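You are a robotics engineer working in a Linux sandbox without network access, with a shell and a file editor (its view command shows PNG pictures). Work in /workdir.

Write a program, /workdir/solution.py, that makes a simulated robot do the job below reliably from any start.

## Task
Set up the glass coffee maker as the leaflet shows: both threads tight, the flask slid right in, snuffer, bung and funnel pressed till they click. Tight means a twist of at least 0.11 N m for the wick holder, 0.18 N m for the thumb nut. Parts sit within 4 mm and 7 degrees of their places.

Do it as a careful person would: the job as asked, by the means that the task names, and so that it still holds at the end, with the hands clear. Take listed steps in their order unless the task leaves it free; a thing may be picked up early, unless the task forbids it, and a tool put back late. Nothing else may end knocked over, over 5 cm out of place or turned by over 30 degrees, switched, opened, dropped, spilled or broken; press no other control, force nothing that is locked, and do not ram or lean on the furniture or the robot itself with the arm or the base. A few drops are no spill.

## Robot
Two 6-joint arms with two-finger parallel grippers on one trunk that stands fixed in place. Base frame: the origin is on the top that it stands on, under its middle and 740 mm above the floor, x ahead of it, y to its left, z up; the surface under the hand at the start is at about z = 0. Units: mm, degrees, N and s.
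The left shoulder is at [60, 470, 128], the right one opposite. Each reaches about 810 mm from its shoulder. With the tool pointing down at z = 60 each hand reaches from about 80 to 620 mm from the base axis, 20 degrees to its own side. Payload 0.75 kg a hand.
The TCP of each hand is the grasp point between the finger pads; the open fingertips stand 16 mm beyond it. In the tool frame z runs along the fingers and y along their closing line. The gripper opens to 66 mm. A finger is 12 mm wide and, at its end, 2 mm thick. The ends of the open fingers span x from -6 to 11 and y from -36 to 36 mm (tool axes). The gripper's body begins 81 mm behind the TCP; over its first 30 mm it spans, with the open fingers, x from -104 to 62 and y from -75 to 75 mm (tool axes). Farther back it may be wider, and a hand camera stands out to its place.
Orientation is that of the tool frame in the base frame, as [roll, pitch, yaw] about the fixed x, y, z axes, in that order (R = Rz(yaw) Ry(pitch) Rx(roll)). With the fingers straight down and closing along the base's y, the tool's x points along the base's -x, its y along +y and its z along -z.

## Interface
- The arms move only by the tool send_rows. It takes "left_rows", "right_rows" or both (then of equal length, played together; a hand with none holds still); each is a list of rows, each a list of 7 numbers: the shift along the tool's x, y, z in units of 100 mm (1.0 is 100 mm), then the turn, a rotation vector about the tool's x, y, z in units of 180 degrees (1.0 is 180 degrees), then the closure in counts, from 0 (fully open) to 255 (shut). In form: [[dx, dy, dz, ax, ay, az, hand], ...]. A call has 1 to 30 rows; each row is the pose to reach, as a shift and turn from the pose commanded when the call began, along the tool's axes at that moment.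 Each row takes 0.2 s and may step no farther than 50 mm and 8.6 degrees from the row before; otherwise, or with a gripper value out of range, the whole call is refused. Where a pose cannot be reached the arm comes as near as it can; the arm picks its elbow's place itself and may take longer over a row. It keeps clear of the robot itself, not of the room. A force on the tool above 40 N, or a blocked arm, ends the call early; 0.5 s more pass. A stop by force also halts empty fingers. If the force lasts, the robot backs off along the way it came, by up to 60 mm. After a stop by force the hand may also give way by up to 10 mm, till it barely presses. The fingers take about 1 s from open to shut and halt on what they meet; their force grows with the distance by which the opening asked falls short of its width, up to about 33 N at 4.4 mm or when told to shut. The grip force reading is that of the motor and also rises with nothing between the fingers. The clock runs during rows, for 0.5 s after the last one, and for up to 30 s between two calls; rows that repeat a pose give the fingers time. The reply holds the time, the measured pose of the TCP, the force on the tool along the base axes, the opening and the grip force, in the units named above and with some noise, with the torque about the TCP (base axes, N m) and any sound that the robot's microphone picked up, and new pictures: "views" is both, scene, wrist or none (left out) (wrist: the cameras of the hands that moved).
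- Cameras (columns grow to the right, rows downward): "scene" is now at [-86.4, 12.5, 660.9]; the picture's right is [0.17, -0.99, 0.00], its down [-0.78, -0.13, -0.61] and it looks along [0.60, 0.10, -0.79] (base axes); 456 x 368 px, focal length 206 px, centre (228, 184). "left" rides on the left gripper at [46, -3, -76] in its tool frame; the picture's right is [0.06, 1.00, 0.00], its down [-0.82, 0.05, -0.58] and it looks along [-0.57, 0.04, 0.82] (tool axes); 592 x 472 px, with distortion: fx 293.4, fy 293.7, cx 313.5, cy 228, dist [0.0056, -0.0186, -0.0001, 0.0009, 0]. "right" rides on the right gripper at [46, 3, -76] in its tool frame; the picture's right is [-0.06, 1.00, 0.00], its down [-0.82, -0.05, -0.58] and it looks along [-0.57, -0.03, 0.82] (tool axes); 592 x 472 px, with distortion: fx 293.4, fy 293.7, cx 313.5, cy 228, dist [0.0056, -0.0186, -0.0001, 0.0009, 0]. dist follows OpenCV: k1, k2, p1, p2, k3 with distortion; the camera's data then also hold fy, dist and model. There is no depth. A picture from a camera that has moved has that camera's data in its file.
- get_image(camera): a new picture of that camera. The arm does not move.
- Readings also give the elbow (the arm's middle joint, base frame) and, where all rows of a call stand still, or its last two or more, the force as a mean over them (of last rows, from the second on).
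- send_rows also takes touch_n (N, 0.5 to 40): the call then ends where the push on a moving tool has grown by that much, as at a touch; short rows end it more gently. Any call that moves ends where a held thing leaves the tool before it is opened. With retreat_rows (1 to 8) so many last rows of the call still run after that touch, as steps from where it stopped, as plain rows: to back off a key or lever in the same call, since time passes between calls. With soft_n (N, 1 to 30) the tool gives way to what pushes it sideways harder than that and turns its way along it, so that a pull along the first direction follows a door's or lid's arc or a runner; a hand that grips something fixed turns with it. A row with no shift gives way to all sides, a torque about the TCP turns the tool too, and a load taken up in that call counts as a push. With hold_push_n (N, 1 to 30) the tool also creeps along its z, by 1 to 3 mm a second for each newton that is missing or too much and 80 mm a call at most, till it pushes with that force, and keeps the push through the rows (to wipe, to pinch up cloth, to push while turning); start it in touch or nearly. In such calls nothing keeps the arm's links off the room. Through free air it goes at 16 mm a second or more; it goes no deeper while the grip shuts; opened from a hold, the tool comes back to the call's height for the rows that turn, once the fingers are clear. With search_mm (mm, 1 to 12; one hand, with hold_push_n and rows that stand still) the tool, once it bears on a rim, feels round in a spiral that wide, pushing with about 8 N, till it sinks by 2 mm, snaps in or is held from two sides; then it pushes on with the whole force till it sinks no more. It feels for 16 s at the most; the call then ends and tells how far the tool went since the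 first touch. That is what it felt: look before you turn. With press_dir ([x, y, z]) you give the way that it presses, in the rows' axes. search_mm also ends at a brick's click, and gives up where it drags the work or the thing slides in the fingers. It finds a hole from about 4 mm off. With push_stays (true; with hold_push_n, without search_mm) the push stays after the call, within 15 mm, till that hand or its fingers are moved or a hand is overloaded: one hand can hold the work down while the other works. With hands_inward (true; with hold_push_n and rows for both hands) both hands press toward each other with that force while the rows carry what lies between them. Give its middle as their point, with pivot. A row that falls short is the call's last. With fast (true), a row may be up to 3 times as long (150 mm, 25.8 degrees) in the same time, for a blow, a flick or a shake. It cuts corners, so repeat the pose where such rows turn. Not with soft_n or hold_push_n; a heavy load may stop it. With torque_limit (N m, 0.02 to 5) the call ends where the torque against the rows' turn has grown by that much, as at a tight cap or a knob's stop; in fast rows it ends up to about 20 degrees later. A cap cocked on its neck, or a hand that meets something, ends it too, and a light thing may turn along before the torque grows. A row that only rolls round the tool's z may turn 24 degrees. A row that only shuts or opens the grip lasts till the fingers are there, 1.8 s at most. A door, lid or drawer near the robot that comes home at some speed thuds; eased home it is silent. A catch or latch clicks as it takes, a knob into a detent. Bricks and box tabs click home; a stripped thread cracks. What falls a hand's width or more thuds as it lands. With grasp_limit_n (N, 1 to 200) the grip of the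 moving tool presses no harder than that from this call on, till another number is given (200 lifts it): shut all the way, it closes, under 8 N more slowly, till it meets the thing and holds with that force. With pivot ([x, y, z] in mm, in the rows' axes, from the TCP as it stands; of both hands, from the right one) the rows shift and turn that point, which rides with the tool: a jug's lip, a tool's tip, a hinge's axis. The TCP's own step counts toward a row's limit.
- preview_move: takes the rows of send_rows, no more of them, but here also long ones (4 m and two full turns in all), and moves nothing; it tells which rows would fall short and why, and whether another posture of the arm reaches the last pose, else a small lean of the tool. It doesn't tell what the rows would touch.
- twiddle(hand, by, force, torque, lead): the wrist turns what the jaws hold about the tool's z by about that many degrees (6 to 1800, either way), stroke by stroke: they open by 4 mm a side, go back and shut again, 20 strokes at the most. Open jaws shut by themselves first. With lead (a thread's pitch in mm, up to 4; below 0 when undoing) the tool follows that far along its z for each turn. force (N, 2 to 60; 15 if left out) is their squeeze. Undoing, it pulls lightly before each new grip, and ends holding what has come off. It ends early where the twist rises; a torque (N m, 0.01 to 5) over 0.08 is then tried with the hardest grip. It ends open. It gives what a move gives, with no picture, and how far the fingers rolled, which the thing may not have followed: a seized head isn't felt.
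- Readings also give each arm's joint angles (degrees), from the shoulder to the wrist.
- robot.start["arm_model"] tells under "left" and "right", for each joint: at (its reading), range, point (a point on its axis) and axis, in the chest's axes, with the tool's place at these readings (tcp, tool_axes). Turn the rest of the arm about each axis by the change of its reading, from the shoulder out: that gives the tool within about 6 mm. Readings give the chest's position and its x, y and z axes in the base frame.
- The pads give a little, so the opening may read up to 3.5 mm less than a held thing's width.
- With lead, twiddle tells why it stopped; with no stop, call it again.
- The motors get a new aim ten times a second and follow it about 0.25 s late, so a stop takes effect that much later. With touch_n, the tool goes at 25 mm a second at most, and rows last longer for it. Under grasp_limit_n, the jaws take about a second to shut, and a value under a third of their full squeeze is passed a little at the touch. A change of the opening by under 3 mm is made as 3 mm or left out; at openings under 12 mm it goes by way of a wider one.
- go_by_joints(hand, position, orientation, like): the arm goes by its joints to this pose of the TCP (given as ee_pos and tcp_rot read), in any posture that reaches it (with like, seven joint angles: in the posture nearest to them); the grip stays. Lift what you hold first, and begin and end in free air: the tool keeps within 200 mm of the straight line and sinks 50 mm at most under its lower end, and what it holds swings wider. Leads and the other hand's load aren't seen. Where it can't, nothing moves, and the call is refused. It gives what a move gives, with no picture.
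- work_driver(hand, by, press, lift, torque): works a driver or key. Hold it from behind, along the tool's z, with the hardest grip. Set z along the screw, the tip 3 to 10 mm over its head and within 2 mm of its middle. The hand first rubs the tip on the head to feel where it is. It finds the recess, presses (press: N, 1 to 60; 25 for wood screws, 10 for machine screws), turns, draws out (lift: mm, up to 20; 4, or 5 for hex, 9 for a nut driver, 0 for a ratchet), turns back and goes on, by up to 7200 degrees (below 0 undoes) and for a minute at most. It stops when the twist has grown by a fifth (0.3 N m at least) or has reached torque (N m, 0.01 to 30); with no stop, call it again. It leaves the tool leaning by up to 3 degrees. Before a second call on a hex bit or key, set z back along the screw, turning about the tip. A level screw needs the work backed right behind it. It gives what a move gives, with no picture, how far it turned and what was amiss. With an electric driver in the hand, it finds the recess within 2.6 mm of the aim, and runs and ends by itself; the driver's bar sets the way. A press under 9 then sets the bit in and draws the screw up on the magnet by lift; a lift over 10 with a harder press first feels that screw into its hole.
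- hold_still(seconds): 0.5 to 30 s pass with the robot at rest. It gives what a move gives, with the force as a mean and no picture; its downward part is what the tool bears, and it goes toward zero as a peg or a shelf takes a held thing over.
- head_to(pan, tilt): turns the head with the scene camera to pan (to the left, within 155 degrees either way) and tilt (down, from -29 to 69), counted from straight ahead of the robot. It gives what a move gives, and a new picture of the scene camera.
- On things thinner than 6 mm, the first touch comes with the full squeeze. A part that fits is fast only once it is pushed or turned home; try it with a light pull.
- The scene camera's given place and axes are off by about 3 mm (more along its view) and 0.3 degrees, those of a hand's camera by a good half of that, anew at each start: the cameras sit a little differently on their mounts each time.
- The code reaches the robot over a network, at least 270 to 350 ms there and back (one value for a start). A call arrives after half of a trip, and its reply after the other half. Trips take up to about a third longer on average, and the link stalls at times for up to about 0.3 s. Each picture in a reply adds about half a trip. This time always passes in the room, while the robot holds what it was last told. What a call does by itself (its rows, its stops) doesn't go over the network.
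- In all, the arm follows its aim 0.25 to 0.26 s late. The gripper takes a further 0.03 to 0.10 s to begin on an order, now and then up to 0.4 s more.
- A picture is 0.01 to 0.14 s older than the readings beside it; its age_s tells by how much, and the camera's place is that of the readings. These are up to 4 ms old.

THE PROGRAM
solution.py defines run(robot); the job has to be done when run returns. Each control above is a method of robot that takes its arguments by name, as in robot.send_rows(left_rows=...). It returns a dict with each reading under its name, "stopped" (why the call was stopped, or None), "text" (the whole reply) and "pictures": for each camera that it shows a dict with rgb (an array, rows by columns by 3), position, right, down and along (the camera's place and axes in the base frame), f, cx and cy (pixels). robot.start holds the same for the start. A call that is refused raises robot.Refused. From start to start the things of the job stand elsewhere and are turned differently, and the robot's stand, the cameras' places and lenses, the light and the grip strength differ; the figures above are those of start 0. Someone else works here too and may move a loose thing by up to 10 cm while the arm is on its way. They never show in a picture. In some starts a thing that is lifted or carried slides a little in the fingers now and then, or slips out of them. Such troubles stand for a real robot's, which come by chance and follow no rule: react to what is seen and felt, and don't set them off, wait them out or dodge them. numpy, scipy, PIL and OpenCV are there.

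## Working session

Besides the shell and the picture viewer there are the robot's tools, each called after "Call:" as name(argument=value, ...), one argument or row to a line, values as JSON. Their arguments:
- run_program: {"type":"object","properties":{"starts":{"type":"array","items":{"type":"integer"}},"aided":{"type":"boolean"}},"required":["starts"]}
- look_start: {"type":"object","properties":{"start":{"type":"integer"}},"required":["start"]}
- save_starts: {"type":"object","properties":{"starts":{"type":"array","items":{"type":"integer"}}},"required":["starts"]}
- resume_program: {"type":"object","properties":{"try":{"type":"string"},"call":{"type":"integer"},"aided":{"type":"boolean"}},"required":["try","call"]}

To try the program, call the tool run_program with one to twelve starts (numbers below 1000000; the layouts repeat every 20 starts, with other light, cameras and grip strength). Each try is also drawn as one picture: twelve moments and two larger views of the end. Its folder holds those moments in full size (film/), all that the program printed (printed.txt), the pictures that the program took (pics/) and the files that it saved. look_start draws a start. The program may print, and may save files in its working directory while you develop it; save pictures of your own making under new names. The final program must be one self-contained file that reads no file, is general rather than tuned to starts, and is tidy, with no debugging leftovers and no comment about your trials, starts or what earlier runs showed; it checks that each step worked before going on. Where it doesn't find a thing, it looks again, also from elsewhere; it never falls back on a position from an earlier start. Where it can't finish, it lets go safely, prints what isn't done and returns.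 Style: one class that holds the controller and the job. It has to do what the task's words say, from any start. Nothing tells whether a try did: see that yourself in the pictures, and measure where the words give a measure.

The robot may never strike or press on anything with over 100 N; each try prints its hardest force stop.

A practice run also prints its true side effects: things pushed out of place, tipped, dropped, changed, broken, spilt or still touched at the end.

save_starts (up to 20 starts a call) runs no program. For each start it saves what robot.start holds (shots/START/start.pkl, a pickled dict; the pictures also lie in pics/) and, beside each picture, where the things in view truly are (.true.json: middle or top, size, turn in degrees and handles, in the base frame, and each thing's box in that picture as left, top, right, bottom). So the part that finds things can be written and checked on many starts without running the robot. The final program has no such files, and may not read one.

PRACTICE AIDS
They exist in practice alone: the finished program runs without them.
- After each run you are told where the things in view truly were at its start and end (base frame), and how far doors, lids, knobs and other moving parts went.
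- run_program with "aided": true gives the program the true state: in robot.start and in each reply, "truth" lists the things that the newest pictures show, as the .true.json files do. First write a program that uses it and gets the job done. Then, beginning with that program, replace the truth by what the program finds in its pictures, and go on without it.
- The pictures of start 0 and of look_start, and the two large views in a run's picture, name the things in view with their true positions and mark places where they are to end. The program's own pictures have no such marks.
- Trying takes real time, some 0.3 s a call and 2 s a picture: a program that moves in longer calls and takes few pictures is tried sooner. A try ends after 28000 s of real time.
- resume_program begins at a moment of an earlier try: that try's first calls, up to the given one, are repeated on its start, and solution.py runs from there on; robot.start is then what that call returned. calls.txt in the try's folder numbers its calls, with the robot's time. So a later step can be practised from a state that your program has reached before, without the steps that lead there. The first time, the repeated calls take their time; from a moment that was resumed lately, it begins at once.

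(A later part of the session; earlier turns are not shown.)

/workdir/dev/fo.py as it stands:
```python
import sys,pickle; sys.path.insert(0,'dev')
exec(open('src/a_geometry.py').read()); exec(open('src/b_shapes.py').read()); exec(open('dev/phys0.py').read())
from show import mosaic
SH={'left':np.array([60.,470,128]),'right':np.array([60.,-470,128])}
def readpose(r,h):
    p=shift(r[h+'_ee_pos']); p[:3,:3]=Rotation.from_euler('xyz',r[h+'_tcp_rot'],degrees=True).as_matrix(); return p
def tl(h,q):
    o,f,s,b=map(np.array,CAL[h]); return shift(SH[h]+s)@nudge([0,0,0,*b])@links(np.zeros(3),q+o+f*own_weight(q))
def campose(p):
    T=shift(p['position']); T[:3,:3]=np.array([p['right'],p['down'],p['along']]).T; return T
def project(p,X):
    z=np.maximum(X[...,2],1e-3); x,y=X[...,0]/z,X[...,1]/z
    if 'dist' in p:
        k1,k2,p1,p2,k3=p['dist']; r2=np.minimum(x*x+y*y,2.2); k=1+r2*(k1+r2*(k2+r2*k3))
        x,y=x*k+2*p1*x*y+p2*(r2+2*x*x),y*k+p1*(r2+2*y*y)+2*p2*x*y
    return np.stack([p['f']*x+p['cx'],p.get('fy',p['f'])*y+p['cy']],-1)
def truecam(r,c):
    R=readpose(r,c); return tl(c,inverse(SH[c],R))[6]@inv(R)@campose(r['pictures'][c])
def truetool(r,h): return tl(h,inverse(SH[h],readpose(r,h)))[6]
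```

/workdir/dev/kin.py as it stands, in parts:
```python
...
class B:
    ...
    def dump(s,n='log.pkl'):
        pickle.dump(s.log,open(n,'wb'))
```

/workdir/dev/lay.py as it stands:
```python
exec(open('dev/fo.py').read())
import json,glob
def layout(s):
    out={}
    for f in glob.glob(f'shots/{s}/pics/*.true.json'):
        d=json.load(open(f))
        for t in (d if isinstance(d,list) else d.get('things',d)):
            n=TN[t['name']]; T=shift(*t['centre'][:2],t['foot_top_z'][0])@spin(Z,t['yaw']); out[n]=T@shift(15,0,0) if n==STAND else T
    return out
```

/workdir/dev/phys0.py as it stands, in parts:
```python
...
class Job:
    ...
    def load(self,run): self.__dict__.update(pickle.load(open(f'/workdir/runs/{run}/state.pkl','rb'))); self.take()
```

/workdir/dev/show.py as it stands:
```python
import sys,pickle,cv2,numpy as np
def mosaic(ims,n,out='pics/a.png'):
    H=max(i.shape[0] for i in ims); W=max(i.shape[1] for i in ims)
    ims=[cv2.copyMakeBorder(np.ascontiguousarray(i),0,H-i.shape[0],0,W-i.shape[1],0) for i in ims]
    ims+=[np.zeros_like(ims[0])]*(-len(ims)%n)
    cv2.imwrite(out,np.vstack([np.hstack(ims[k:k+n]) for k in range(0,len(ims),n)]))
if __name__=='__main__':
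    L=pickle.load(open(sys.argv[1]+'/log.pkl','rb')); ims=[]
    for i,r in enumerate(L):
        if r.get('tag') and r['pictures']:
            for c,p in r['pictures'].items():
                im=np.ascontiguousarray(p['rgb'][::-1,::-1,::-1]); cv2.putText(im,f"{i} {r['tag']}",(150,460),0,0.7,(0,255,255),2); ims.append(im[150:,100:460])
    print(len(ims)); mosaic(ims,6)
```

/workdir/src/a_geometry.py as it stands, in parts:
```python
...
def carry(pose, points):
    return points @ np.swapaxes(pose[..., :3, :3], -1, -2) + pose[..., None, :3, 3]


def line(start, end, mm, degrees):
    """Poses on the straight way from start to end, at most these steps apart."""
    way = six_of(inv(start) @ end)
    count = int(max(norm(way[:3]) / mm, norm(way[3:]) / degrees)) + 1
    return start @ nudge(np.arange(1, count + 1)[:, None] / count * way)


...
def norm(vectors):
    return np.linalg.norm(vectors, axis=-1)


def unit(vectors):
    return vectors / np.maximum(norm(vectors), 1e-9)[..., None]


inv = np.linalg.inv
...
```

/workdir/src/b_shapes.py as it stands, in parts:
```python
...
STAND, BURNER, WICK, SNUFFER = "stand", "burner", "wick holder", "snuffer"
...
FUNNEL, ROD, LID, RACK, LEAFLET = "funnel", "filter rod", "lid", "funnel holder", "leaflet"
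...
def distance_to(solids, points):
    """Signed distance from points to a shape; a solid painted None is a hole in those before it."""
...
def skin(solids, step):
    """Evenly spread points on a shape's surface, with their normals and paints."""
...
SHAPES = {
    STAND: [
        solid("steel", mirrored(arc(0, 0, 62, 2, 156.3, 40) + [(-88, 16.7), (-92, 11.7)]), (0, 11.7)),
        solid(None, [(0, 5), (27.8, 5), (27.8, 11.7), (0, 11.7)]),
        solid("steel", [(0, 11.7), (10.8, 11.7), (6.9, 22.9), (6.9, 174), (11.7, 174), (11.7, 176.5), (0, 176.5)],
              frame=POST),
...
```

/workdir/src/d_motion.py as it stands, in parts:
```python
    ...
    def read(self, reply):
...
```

```bash
cd /workdir; cut -c1-230 runs/033_start1/printed.txt
```

```text
  best 0.0 58.0 [-121.  -19.  141.   39.   87. -136.]
at filter rod t1199.8 [100.4 288.7 126.5] F [-2.0, 0.4, 1.5] M [-0.03, 0.01, 0.03] g 36.0 0.1 filter rod[101.0, 289.0, 75.0] y56.0 t0
shut t1201.2 [101.3 289.1 126.2] F [-1.83, -1.16, 1.59] M [0.02, 0.07, 0.11] g 11.6 31.9 filter rod[101.0, 289.0, 75.0] y57.0 t0
lifted t1204.0 [101.2 289.3 186.8] F [0.8, 0.4, -1.9] M [-0.06, 0.08, 0.06] g 11.6 32.4 filter rod[100.0, 289.0, 135.0] y56.0 t1
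   expected [100.29 288.22  76.59]
True
servo t1227.5 [233.5   0.9 343.8] F [2.0, -5.3, 2.6] M [0.03, 0.04, 0.06] g 11.6 32.5 filter rod[233.0, 3.0, 292.0] y-13.0 t0
servo t1232.1 [233.6  -1.5 345.4] F [0.8, -4.8, 2.9] M [0.05, 0.0, 0.05] g 11.6 32.5 filter rod[233.0, 0.0, 294.0] y-14.0 t0
down8 t1247.6 [236.1   0.1 339.5] F [0.7, -4.64, 3.12] M [0.13, 0.16, 0.01] g 11.6 32.5 filter rod[236.0, 2.0, 288.0] y-13.0 t0 funnel[234.0, 1.0, 211.0] y41.0 t0
[230.0, 347.0]
down14 t1250.0 [236.2   0.1 332.8] F [0.69, -4.41, 2.51] M [0.05, 0.11, -0.01] g 11.6 32.0 filter rod[236.0, 1.0, 282.0] y-13.0 t0 funnel[234.0, 1.0, 211.0] y41.0 t0
[223.0, 340.0]
down20 t1252.3 [236.4  -0.3 326.2] F [0.36, -4.68, 2.39] M [0.12, 0.17, 0.02] g 11.6 32.4 filter rod[236.0, 1.0, 275.0] y-13.0 t0 funnel[234.0, 1.0, 211.0] y41.0 t0
[216.0, 333.0]
down26 t1254.5 [236.1  -0.1 319.5] F [0.96, -5.43, 2.28] M [0.04, 0.04, 0.03] g 11.6 31.8 filter rod[235.0, 1.0, 268.0] y-13.0 t0 funnel[234.0, 1.0, 211.0] y41.0 t0
[209.0, 326.0]
down32 t1256.7 [236.2   0.1 314. ] F [1.39, -5.13, 2.45] M [0.07, -0.01, -0.04] g 11.6 32.1 filter rod[235.0, 1.0, 263.0] y-13.0 t0 funnel[234.0, 1.0, 211.0] y41.0 t0
[204.0, 321.0]
open t1258.7 [236.4   0.1 315.2] F [1.1, -5.04, 2.64] M [0.08, 0.06, 0.05] g 21.6 0.0 filter rod[235.0, 2.0, 251.0] y-14.0 t1
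{'name': 'filter rod', 'centre': [235.0, 2.0, 251.0], 'size': [34.0, 34.0, 117.0], 'yaw': -14.0, 'tilt': 1, 'foot_top_z': [192.0, 309.0]}
  best -80.0 -12.5 [ -6. -13. 158. -63.  44. 123.]
at lid t1278.3 [243.8 323.2  29. ] F [0.5, -0.5, 1.6] M [-0.01, 0.05, -0.08] g 45.6 0.0 lid[243.0, 323.0, 17.0] y119.0 t0
shut t1279.7 [243.4 323.4  28.6] F [1.09, 0.83, 1.13] M [-0.02, -0.09, -0.03] g 19.8 31.8 lid[244.0, 323.0, 17.0] y119.0 t0
lifted t1282.5 [243.5 322.4  89.7] F [-1.5, -0.3, -2.9] M [0.02, -0.07, 0.04] g 19.8 31.9 lid[244.0, 322.0, 78.0] y118.0 t1
   expected [243.92 321.82  61.09]
servo t1298.3 [232.5   1.1 352.3] F [1.6, -5.6, 3.14] M [0.1, 0.08, 0.04] g 19.8 32.3 lid[233.0, 2.0, 341.0] y128.0 t1
servo t1309.0 [233.1   0.6 355. ] F [0.7, -5.8, 2.9] M [0.1, 0.07, 0.01] g 19.8 31.7 lid[233.0, 1.0, 344.0] y128.0 t1
down4 t1323.9 [236.5   0.2 349.9] F [1.04, -4.84, 2.6] M [0.05, 0.03, 0.05] g 19.8 32.0 lid[236.0, 1.0, 339.0] y128.0 t0 funnel[234.0, 1.0, 211.0] y40.0 t0
[322.0, 356.0]
down8 t1326.2 [237.1   0.4 346.9] F [2.78, -4.61, 4.19] M [0.08, -0.04, -0.06] g 19.8 32.2 lid[237.0, 1.0, 336.0] y128.0 t1 funnel[234.0, 1.0, 211.0] y40.0 t0
[318.0, 353.0]
down12 t1328.4 [237.1   0.8 346.8] F [1.17, -5.01, 5.3] M [-0.07, -0.09, 0.06] g 19.8 31.3 lid[237.0, 1.0, 336.0] y128.0 t1 funnel[234.0, 1.0, 211.0] y40.0 t0
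[317.0, 354.0]
open t1330.3 [238.4   1.8 345. ] F [1.17, -3.88, 2.65] M [-0.05, -0.03, -0.06] g 31.8 0.1 lid[235.0, 1.0, 333.0] y128.0 t6
{'name': 'funnel lid', 'centre': [235.0, 1.0, 333.0], 'size': [74.0, 74.0, 34.0], 'yaw': 128.0, 'tilt': 6, 'foot_top_z': [310.0, 356.0], 'handles': [[234.0, 2.0, 346.0]]}
```

```bash
cd /workdir
python3 -c "
import cv2,sys,glob
sys.path.insert(0,'dev')
from show import mosaic
ims=[cv2.resize(cv2.imread(glob.glob(f'shots/{s}/pics/*scene.png')[0]),None,fx=1.45,fy=1.45,interpolation=cv2.INTER_CUBIC) for s in (0,4,10,17,2,3,5,6,8)]
mosaic(ims,3)
"
```

```text
(no output)
```

View /workdir/pics/a.png

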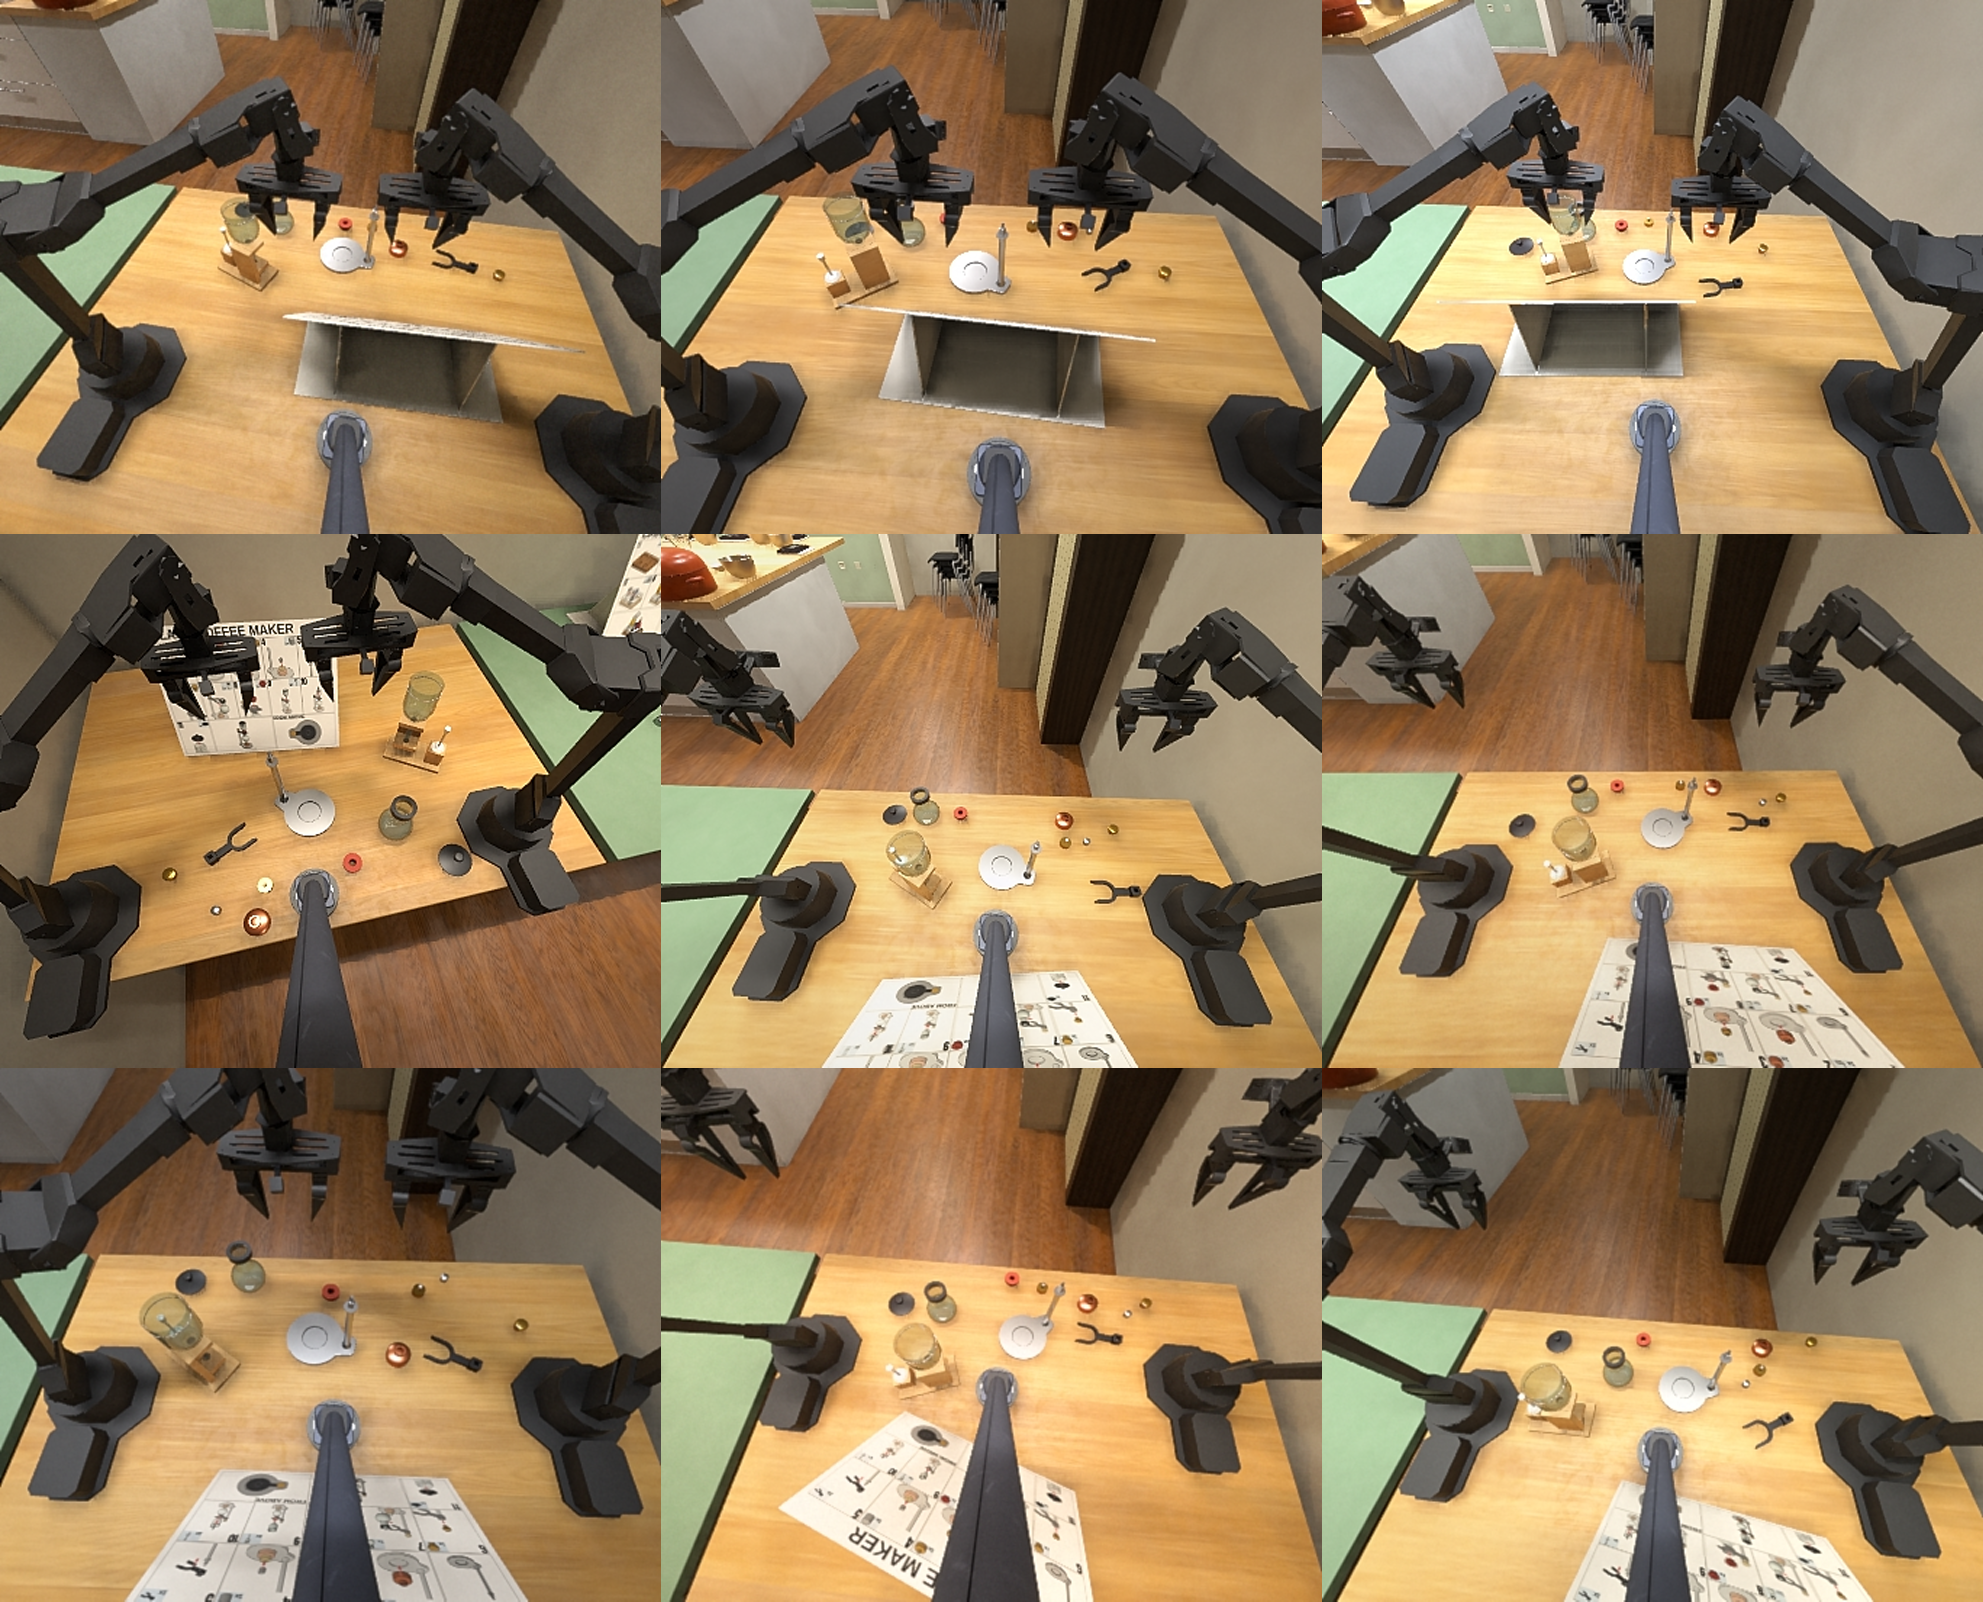

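Call:
save_starts(
  starts=[20,21,22,23,24,25,26,27,28,29,30,31,32,33,34,35,36,37,38,39],
)

```text
shots/20: start.pkl, pics/000_scene.true.json, pics/000_right.true.json, pics/000_left.true.json
shots/21: start.pkl, pics/000_scene.true.json, pics/000_right.true.json, pics/000_left.true.json
shots/22: start.pkl, pics/000_scene.true.json, pics/000_right.true.json, pics/000_left.true.json
shots/23: start.pkl, pics/000_scene.true.json, pics/000_right.true.json, pics/000_left.true.json
shots/24: start.pkl, pics/000_scene.true.json, pics/000_right.true.json, pics/000_left.true.json
shots/25: start.pkl, pics/000_scene.true.json, pics/000_right.true.json, pics/000_left.true.json
shots/26: start.pkl, pics/000_scene.true.json, pics/000_right.true.json, pics/000_left.true.json
shots/27: start.pkl, pics/000_scene.true.json, pics/000_right.true.json, pics/000_left.true.json
shots/28: start.pkl, pics/000_scene.true.json, pics/000_right.true.json, pics/000_left.true.json
shots/29: start.pkl, pics/000_scene.true.json, pics/000_right.true.json, pics/000_left.true.json
shots/30: start.pkl, pics/000_scene.true.json, pics/000_right.true.json, pics/000_left.true.json
shots/31: start.pkl, pics/000_scene.true.json, pics/000_right.true.json, pics/000_left.true.json
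shots/32: start.pkl, pics/000_scene.true.json, pics/000_right.true.json, pics/000_left.true.json
shots/33: start.pkl, pics/000_scene.true.json, pics/000_right.true.json, pics/000_left.true.json
shots/34: start.pkl, pics/000_scene.true.json, pics/000_right.true.json, pics/000_left.true.json
shots/35: start.pkl, pics/000_scene.true.json, pics/000_right.true.json, pics/000_left.true.json
shots/36: start.pkl, pics/000_scene.true.json, pics/000_right.true.json, pics/000_left.true.json
shots/37: start.pkl, pics/000_scene.true.json, pics/000_right.true.json, pics/000_left.true.json
shots/38: start.pkl, pics/000_scene.true.json, pics/000_right.true.json, pics/000_left.true.json
shots/39: start.pkl, pics/000_scene.true.json, pics/000_right.true.json, pics/000_left.true.json
```

Call:
save_starts(
  starts=[40,41,42,43,44,45,46,47,48,49,50,51,52,53,54,55,56,57,58,59],
)

```text
shots/40: start.pkl, pics/000_scene.true.json, pics/000_right.true.json, pics/000_left.true.json
shots/41: start.pkl, pics/000_scene.true.json, pics/000_right.true.json, pics/000_left.true.json
shots/42: start.pkl, pics/000_scene.true.json, pics/000_right.true.json, pics/000_left.true.json
shots/43: start.pkl, pics/000_scene.true.json, pics/000_right.true.json, pics/000_left.true.json
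shots/44: start.pkl, pics/000_scene.true.json, pics/000_right.true.json, pics/000_left.true.json
shots/45: start.pkl, pics/000_scene.true.json, pics/000_right.true.json, pics/000_left.true.json
shots/46: start.pkl, pics/000_scene.true.json, pics/000_right.true.json, pics/000_left.true.json
shots/47: start.pkl, pics/000_scene.true.json, pics/000_right.true.json, pics/000_left.true.json
shots/48: start.pkl, pics/000_scene.true.json, pics/000_right.true.json, pics/000_left.true.json
shots/49: start.pkl, pics/000_scene.true.json, pics/000_right.true.json, pics/000_left.true.json
shots/50: start.pkl, pics/000_scene.true.json, pics/000_right.true.json, pics/000_left.true.json
shots/51: start.pkl, pics/000_scene.true.json, pics/000_right.true.json, pics/000_left.true.json
shots/52: start.pkl, pics/000_scene.true.json, pics/000_right.true.json, pics/000_left.true.json
shots/53: start.pkl, pics/000_scene.true.json, pics/000_right.true.json, pics/000_left.true.json
shots/54: start.pkl, pics/000_scene.true.json, pics/000_right.true.json, pics/000_left.true.json
shots/55: start.pkl, pics/000_scene.true.json, pics/000_right.true.json, pics/000_left.true.json
shots/56: start.pkl, pics/000_scene.true.json, pics/000_right.true.json, pics/000_left.true.json
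shots/57: start.pkl, pics/000_scene.true.json, pics/000_right.true.json, pics/000_left.true.json
shots/58: start.pkl, pics/000_scene.true.json, pics/000_right.true.json, pics/000_left.true.json
shots/59: start.pkl, pics/000_scene.true.json, pics/000_right.true.json, pics/000_left.true.json
```

```bash
cd /workdir
python3 - <<'EOF'
import pickle
s=pickle.load(open('shots/21/start.pkl','rb'))
print(s.keys()); 
for c,p in s['pictures'].items(): print(c,{k:v for k,v in p.items() if k!='rgb'})
print(s['arm_model']['left'])
EOF
```

```text
dict_keys(['stopped', 'text', 'clock', 'left_ee_pos', 'left_tcp_rot', 'left_force', 'left_torque', 'left_finger_gap', 'left_finger_force', 'left_joint angles', 'left_elbow', 'right_ee_pos', 'right_tcp_rot', 'right_force', 'right_torque', 'right_finger_gap', 'right_finger_force', 'right_joint angles', 'right_elbow', 'chest position', 'chest axes', 'head pan, tilt', 'pictures', 'arm_model'])
scene {'position': array([-98.1,   3.1, 647.1]), 'right': array([ 0.0486, -0.9988,  0.    ]), 'down': array([-0.8971, -0.0437, -0.4397]), 'along': array([ 0.4392,  0.0214, -0.8981]), 'f': 184.7, 'cx': 228.0, 'cy': 184.0, 'age_s': 0.097}
right {'position': array([ 219.8, -109.8,  373.4]), 'right': array([ 0.0535,  0.9984, -0.0155]), 'down': array([ 0.8238, -0.0353,  0.5659]), 'along': array([ 0.5644, -0.043 , -0.8243]), 'f': 293.4, 'cx': 313.5, 'cy': 228.0, 'fy': 293.7, 'dist': array([ 0.0056, -0.0186, -0.0001,  0.0009,  0.    ]), 'model': 'radial', 'age_s': 0.1}
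left {'position': array([226.7,  94. , 373.3]), 'right': array([-0.055 ,  0.9983,  0.0195]), 'down': array([0.8226, 0.0343, 0.5676]), 'along': array([ 0.566 ,  0.0472, -0.8231]), 'f': 293.4, 'cx': 313.5, 'cy': 228.0, 'fy': 293.7, 'dist': array([ 0.0056, -0.0186, -0.0001,  0.0009,  0.    ]), 'model': 'radial', 'age_s': 0.097}
{'at': [60.3, 18.32, 0.0, 51.66, 0.02, 111.18, 59.99], 'range': [[-175.0, 175.0], [-104.0, 70.0], [0.0, 0.0], [2.0, 178.0], [-175.0, 175.0], [-105.0, 126.0], [-175.0, 175.0]], 'point': [[60.0, 470.0, -48.0], [60.0, 470.0, 0.0], [60.0, 470.0, 0.0], [134.7, 339.0, 266.1], [227.8, 175.8, 334.6], [274.4, 94.2, 368.8], [273.3, 96.0, 264.1]], 'axis': [[0.0, 0.0, -1.0], [0.8686, 0.4955, 0.0], [0.0, 0.0, 0.0], [0.8686, 0.4955, 0.0], [-0.4655, 0.8161, -0.3424], [0.8687, 0.4954, -0.0003], [0.0103, -0.0175, 0.9998]], 'slides': [False, False, False, False, False, False, False], 'tcp': [272.4, 97.7, 169.1], 'tool_axes': [[-0.9999, 0.0046, 0.0096], [0.0048, 0.9998, 0.0174], [-0.0095, 0.0175, -0.9998]]}
```

```bash
cd /workdir; cat > dev/col.py <<'EOF'
exec(open('dev/lay.py').read())
print(max(norm(layout(s)[STAND][:3,3]-layout(s+20)[STAND][:3,3]) for s in range(20)))
def full(s):
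    o={}
    for k in range(3): o.update(layout(s%20+20*k))
    return o
def vis(Ls,P,eye,glass=False):
    d=unit(eye-P); Q=P[:,None]+d[:,None]*np.r_[1.5,3,np.arange(5,300,3)][:,None]; ok=np.ones(len(P),bool)
    for n,T in Ls.items():
        if n==LEAFLET: continue
        so=[b for b in SHAPES[n] if b.paint!='glass' or glass]
        if so: ok&=distance_to(so,carry(inv(T),Q)).min(1)>0
    return ok
def samples(p,C,Ls,step):
    out=[]
    for n,T in Ls.items():
        if n==LEAFLET: continue
        P,N,K=skin(SHAPES[n],step); P=carry(T,P); N=N@T[:3,:3].T; f=(N*unit(C[:3,3]-P)).sum(1)>0.45; P,K=P[f],K[f]
        ok=vis(Ls,P,C[:3,3]); X_=carry(inv(C),P); uv=project(p,X_).round().astype(int); H,W=p['rgb'].shape[:2]
        ok&=(uv[:,0]>=0)&(uv[:,0]<W)&(uv[:,1]>=0)&(uv[:,1]<(H if 'dist' not in p else 160))&(X_[:,2]>20)
        out+=[(n,k,*p['rgb'][v,u]) for k,(u,v) in zip(K[ok],uv[ok])]
    return out
if __name__=='__main__':
    D={}
    for s in range(60):
        if s%20 in(0,4,10): continue
        p=pickle.load(open(f'shots/{s}/start.pkl','rb'))['pictures']['scene']; C=campose(p)
        g=np.array([(x,y,0) for x in range(50,330,10) for y in range(-300,300,10)],float); uv=project(p,carry(inv(C),g)).round().astype(int)
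        uv=uv[(uv>=0).all(1)&(uv<[456,368]).all(1)]; w=p['rgb'][uv[:,1],uv[:,0]]
        D[s]=(w,samples(p,C,full(s),5))
        print(s,np.median(w,0),end=';')
    pickle.dump(D,open('dev/col.pkl','wb'))
EOF
python3 dev/col.py
```

```text
1.0
1 [180. 144.  94.];2 [245. 206. 135.];3 [239. 193. 124.];5 [187.  150.   98.5];6 [252. 201. 130.];7 [200. 144.  84.];8 [250. 205. 134.];9 [250. 218. 151.];11 [192. 149.  94.];12 [187. 152. 100.];13 [185. 144.  91.];14 [253. 206. 132.];15 [213. 185. 126.];16 [192. 153.  96.];17 [205. 155.  89.];18 [215. 168. 101.];19 [236. 197. 127.];21 [175.5 142.   93. ];22 [246. 186. 117.];23 [224. 180. 122.];25 [218. 176. 114.];26 [202. 154. 100.];27 [176. 134.  75.];28 [241. 197. 132.];29 [174. 137.  85.];31 [220. 173. 106.];32 [220. 167.  99.];33 [212. 170. 102.];34 [218. 167.  99.];35 [213. 162.  99.];36 [203. 166. 106.];37 [247. 182. 107.];38 [236. 198. 139.];39 [252. 218. 151.];41 [236. 177. 108.];42 [212. 169. 102.];43 [208. 167. 108.];45 [204. 161. 101.];46 [241. 200. 133.];47 [236. 185. 113.];48 [177. 144.  95.];49 [171. 135.  81.];51 [200.5 163.  106. ];52 [204. 146.  86.];53 [204. 153.  96.];54 [215. 168. 104.];55 [186. 145.  88.];56 [177. 142.  85.];57 [209.5 161.5  96. ];58 [229. 186. 126.];59 [208. 160.  95.];
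```

```bash
cd /workdir; cat > dev/col2.py <<'EOF'
exec(open('dev/col.py').read().split("if __name__")[0])
D=pickle.load(open('dev/col.pkl','rb'))
# wrist samples from start 1 logs
Wr=[]
for run in ('006','005'):
    for r in pickle.load(open(f'runs/{run}_start1/log.pkl','rb')):
        pass
V,_,_=None,None,None
def feat(rgb):
    L=np.log(np.asarray(rgb,float)+25); return np.stack([L[...,1],L[...,0]-L[...,1],L[...,1]-L[...,2]],-1)
F={}
for s,(w,sm) in D.items():
    w0=feat(np.median(w,0)); F.setdefault('table',[]).append(feat(w)[::5]-w0)
    for n,k,*c in sm: F.setdefault(n+'/'+k,[]).append((feat(c)-w0)[None])
ims=[]
for k,v in F.items():
    v=np.vstack(v); print(k.ljust(24),len(v),np.percentile(v,[10,50,90],axis=0).T.round(2).tolist())
    im=np.full((300,600,3),255,np.uint8)
    for x in (150,450): cv2.line(im,(x,0),(x,300),(200,200,200),1)
    cv2.line(im,(0,150),(600,150),(200,200,200),1)
    for l,a,b in v[:: max(1,len(v)//1500)]:
        cv2.circle(im,(int(150+a*200),int(150-b*200)),1,(0,0,0),-1); cv2.circle(im,(int(450+l*90),int(150-b*200)),1,(200,0,0),-1)
    cv2.putText(im,k,(5,20),0,.6,(0,0,255),1); ims.append(im)
mosaic(ims,3)
EOF
python3 dev/col2.py
```

```text
1.0
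table                    17136 [[-0.25, 0.0, 0.12], [-0.13, 0.0, 0.04], [-0.24, 0.0, 0.07]]
stand/steel              28862 [[-0.2, 0.08, 0.28], [-0.2, -0.18, -0.1], [-0.39, -0.36, -0.26]]
burner/copper            6511 [[-1.11, -0.67, 0.06], [0.01, 0.25, 0.46], [-0.19, 0.04, 0.34]]
bracket/dark             5294 [[-1.37, -0.9, -0.21], [-0.16, -0.02, 0.09], [-0.35, -0.13, 0.07]]
flask/glass              11067 [[-0.43, -0.24, -0.11], [-0.16, -0.11, -0.02], [-0.21, -0.13, -0.0]]
flask/dark               4879 [[-1.14, -0.65, -0.14], [-0.12, -0.04, 0.04], [-0.29, -0.13, 0.03]]
filter rod/white         3023 [[-0.3, 0.09, 0.31], [-0.22, -0.14, -0.03], [-0.34, -0.25, -0.05]]
lid/dark                 10040 [[-0.9, -0.64, -0.22], [-0.19, -0.14, -0.01], [-0.39, -0.33, -0.08]]
wick holder/brass        2014 [[-0.84, -0.49, -0.07], [-0.0, 0.07, 0.22], [-0.05, 0.23, 0.51]]
wick holder/white        57 [[-0.81, -0.42, 0.14], [-0.12, 0.03, 0.1], [-0.24, 0.12, 0.3]]
snuffer/steel            942 [[-0.79, -0.34, 0.26], [-0.17, -0.02, 0.09], [-0.34, -0.09, 0.1]]
thumb nut/brass          2088 [[-0.87, -0.56, -0.05], [-0.03, 0.07, 0.18], [0.01, 0.33, 0.57]]
bung/red                 3329 [[-1.48, -0.53, -0.36], [0.24, 0.44, 0.7], [-0.25, -0.16, 0.03]]
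funnel/glass             11047 [[-0.37, -0.11, 0.03], [-0.13, -0.06, -0.01], [-0.17, -0.03, 0.05]]
funnel holder/wood       13246 [[-0.46, -0.17, 0.08], [-0.09, 0.0, 0.09], [-0.11, -0.04, 0.1]]
```

View /workdir/pics/a.png

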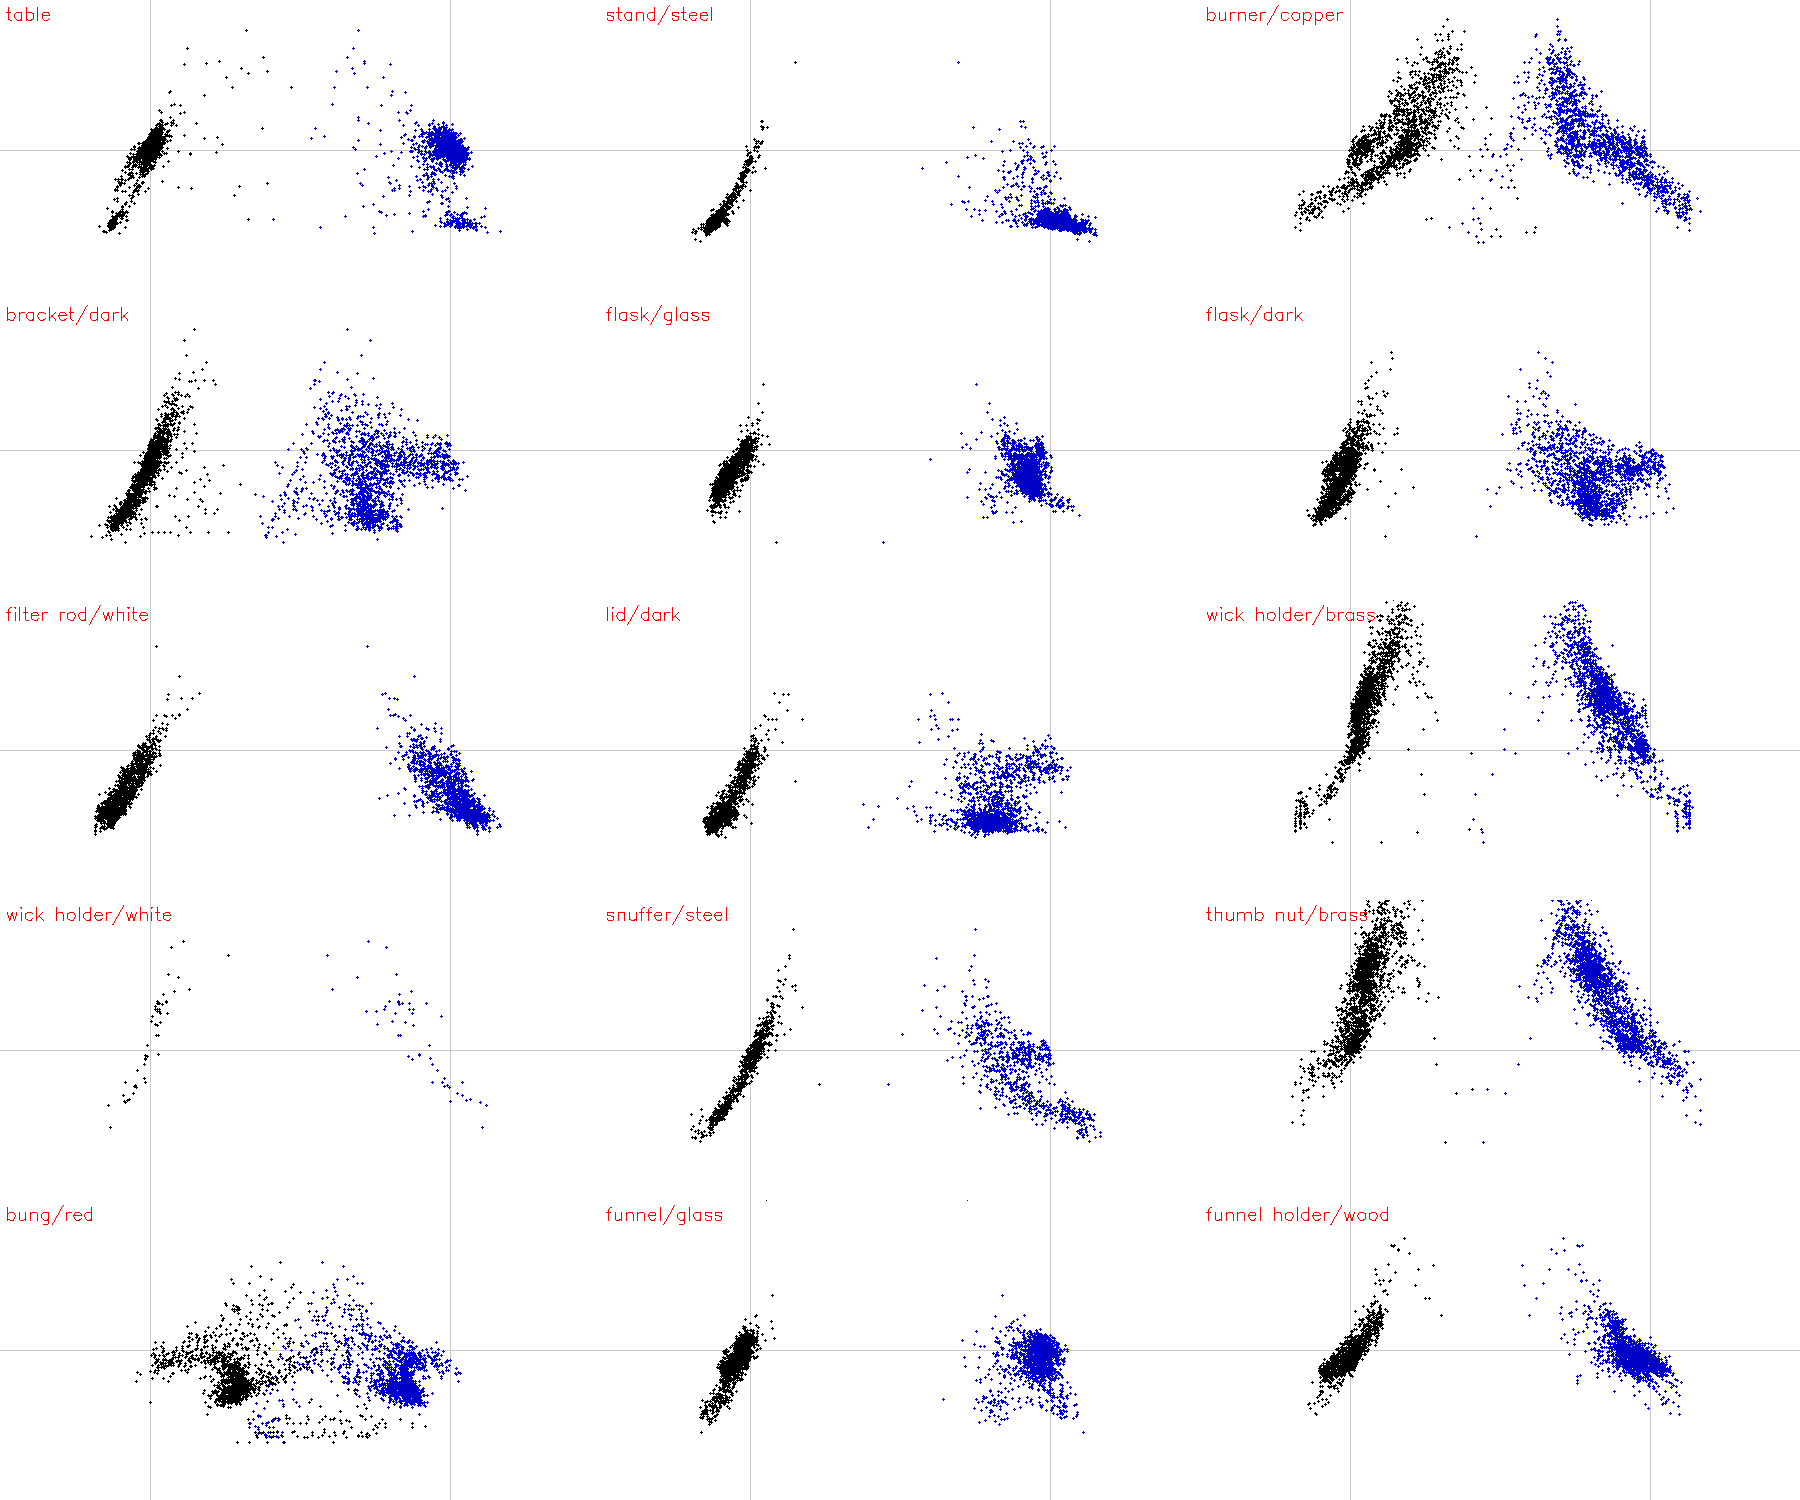

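```bash
cd /workdir; mkdir -p old; cp -r src old/src3; python3 - <<'EOF'
exec(open('dev/lay.py').read())
# exposure constancy of the wrist camera
import glob
for run in ('005','006','030'):
    L=pickle.load(open(f'runs/{run}_start1/log.pkl','rb'))
    for r in L[:60]:
        for c,p in r['pictures'].items():
            if c=='scene' or c+'_ee_pos' not in r: continue
            C=truecam(r,c); g=np.array([(x,y,0) for x in range(-100,380,10) for y in range(-400,400,10)],float); X_=carry(inv(C),g); uv=project(p,X_).round().astype(int)
            ok=(X_[:,2]>30)&(uv>=0).all(1)&(uv<[592,150]).all(1)&(norm(X_[:,:2])<1.3*X_[:,2])
            if ok.sum()>30: print(c[0],np.median(p['rgb'][uv[ok,1],uv[ok,0]],0).astype(int),int(p['rgb'].mean()),end='; ')
    print()
EOF
```

```text
r [199 155  98] 94; l [180 144  99] 90; r [206 161  99] 106; r [196 150  90] 102; r [161 125  75] 91; r [218 169 102] 93; r [213 166 102] 104; r [196 153 100] 101; r [190 150  99] 93; r [153 117  71] 93; r [198 153  90] 90; r [178 137  83] 90; r [206 163 103] 91; r [201 160 104] 89; r [185 146  95] 83; r [196 156 100] 87; r [210 165 104] 90; r [211 163  97] 102; r [215 168  99] 114; r [213 164  96] 115; r [225 173  96] 113; r [209 160  93] 102; r [209 160  93] 102; r [191 146  84] 93; r [206 158  90] 102; r [203 156  91] 94; r [210 161  95] 97; r [216 169 104] 102; r [215 170 107] 105; l [170 133  87] 96; l [190 145  87] 92; l [187 147 102] 108; l [136 105  67] 88; l [197 153  98] 103; l [183 143  98] 102; l [204 163 112] 107; l [196 154 105] 106; l [208 166 113] 108; l [194 155 105] 106; l [204 162 110] 111; l [189 151 104] 103; l [204 159 101] 107; l [191 153 102] 109; l [207 160 102] 109; l [211 166 112] 109; l [164 131  91] 101; l [205 159  97] 99; l [198 158 106] 102; l [194 152  98] 113; l [175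 143  85] 108; l [190 149  90] 111; 
r [199 155  98] 94; l [180 144  99] 90; r [168 133  88] 113; r [212 166 101] 97; r [213 166 100] 97; r [217 170 103] 99; r [227 178 109] 105; r [215 168 102] 98; r [233 182 111] 107; r [201 156  95] 109; r [237 190 115] 109; r [229 183 110] 100; r [213 168 106] 97; r [209 165 103] 93; r [218 172 109] 97; r [208 164 104] 91; r [218 172 109] 97; r [218 170 103] 101; r [227 180 110] 105; r [215 170 105] 98; r [229 182 112] 104; r [246 195 122] 113; r [225 178 112] 103; r [221 174 110] 102; r [220 173 109] 101; r [221 173 111] 102; r [203 160 103] 90; r [221 174 114] 100; r [200 158 100] 101; r [224 179 117] 107; r [180 141  90] 91; r [194 149  89] 96; r [150 127  96] 103; r [173 136  97] 102; r [156 122  78] 89; r [144 118  78] 88; r [210 164 100] 92; r [225 173 108] 97; r [225 176 112] 95; r [233 184 119] 102; r [241 190 123] 106; r [213 169 108] 95; r [213 168 107] 92; r [222 176 111] 97; r [201 157  97] 84; r [207 161 102] 112; r [200 155  99] 90; r [211 168 108] 101; r [203 161 106] 109; r [175 137  85] 107; r [227 177 106] 114; r [200 157  98] 104; r [203 165 108] 116; r [213 167 102] 114; r [190 151 103] 95; r [187 154 105] 112; r [218 173 110] 107; r [203 162 103] 113; r [229 179 110] 115; r [168 135  81] 106; 
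l [174 146  96] 75; l [149 136  96] 80; l [157 144 103] 88; l [142 131  92] 73; l [147 135  96] 76; l [154 142 105] 81; l [152 139  98] 76; r [114 102  74] 87; 
```

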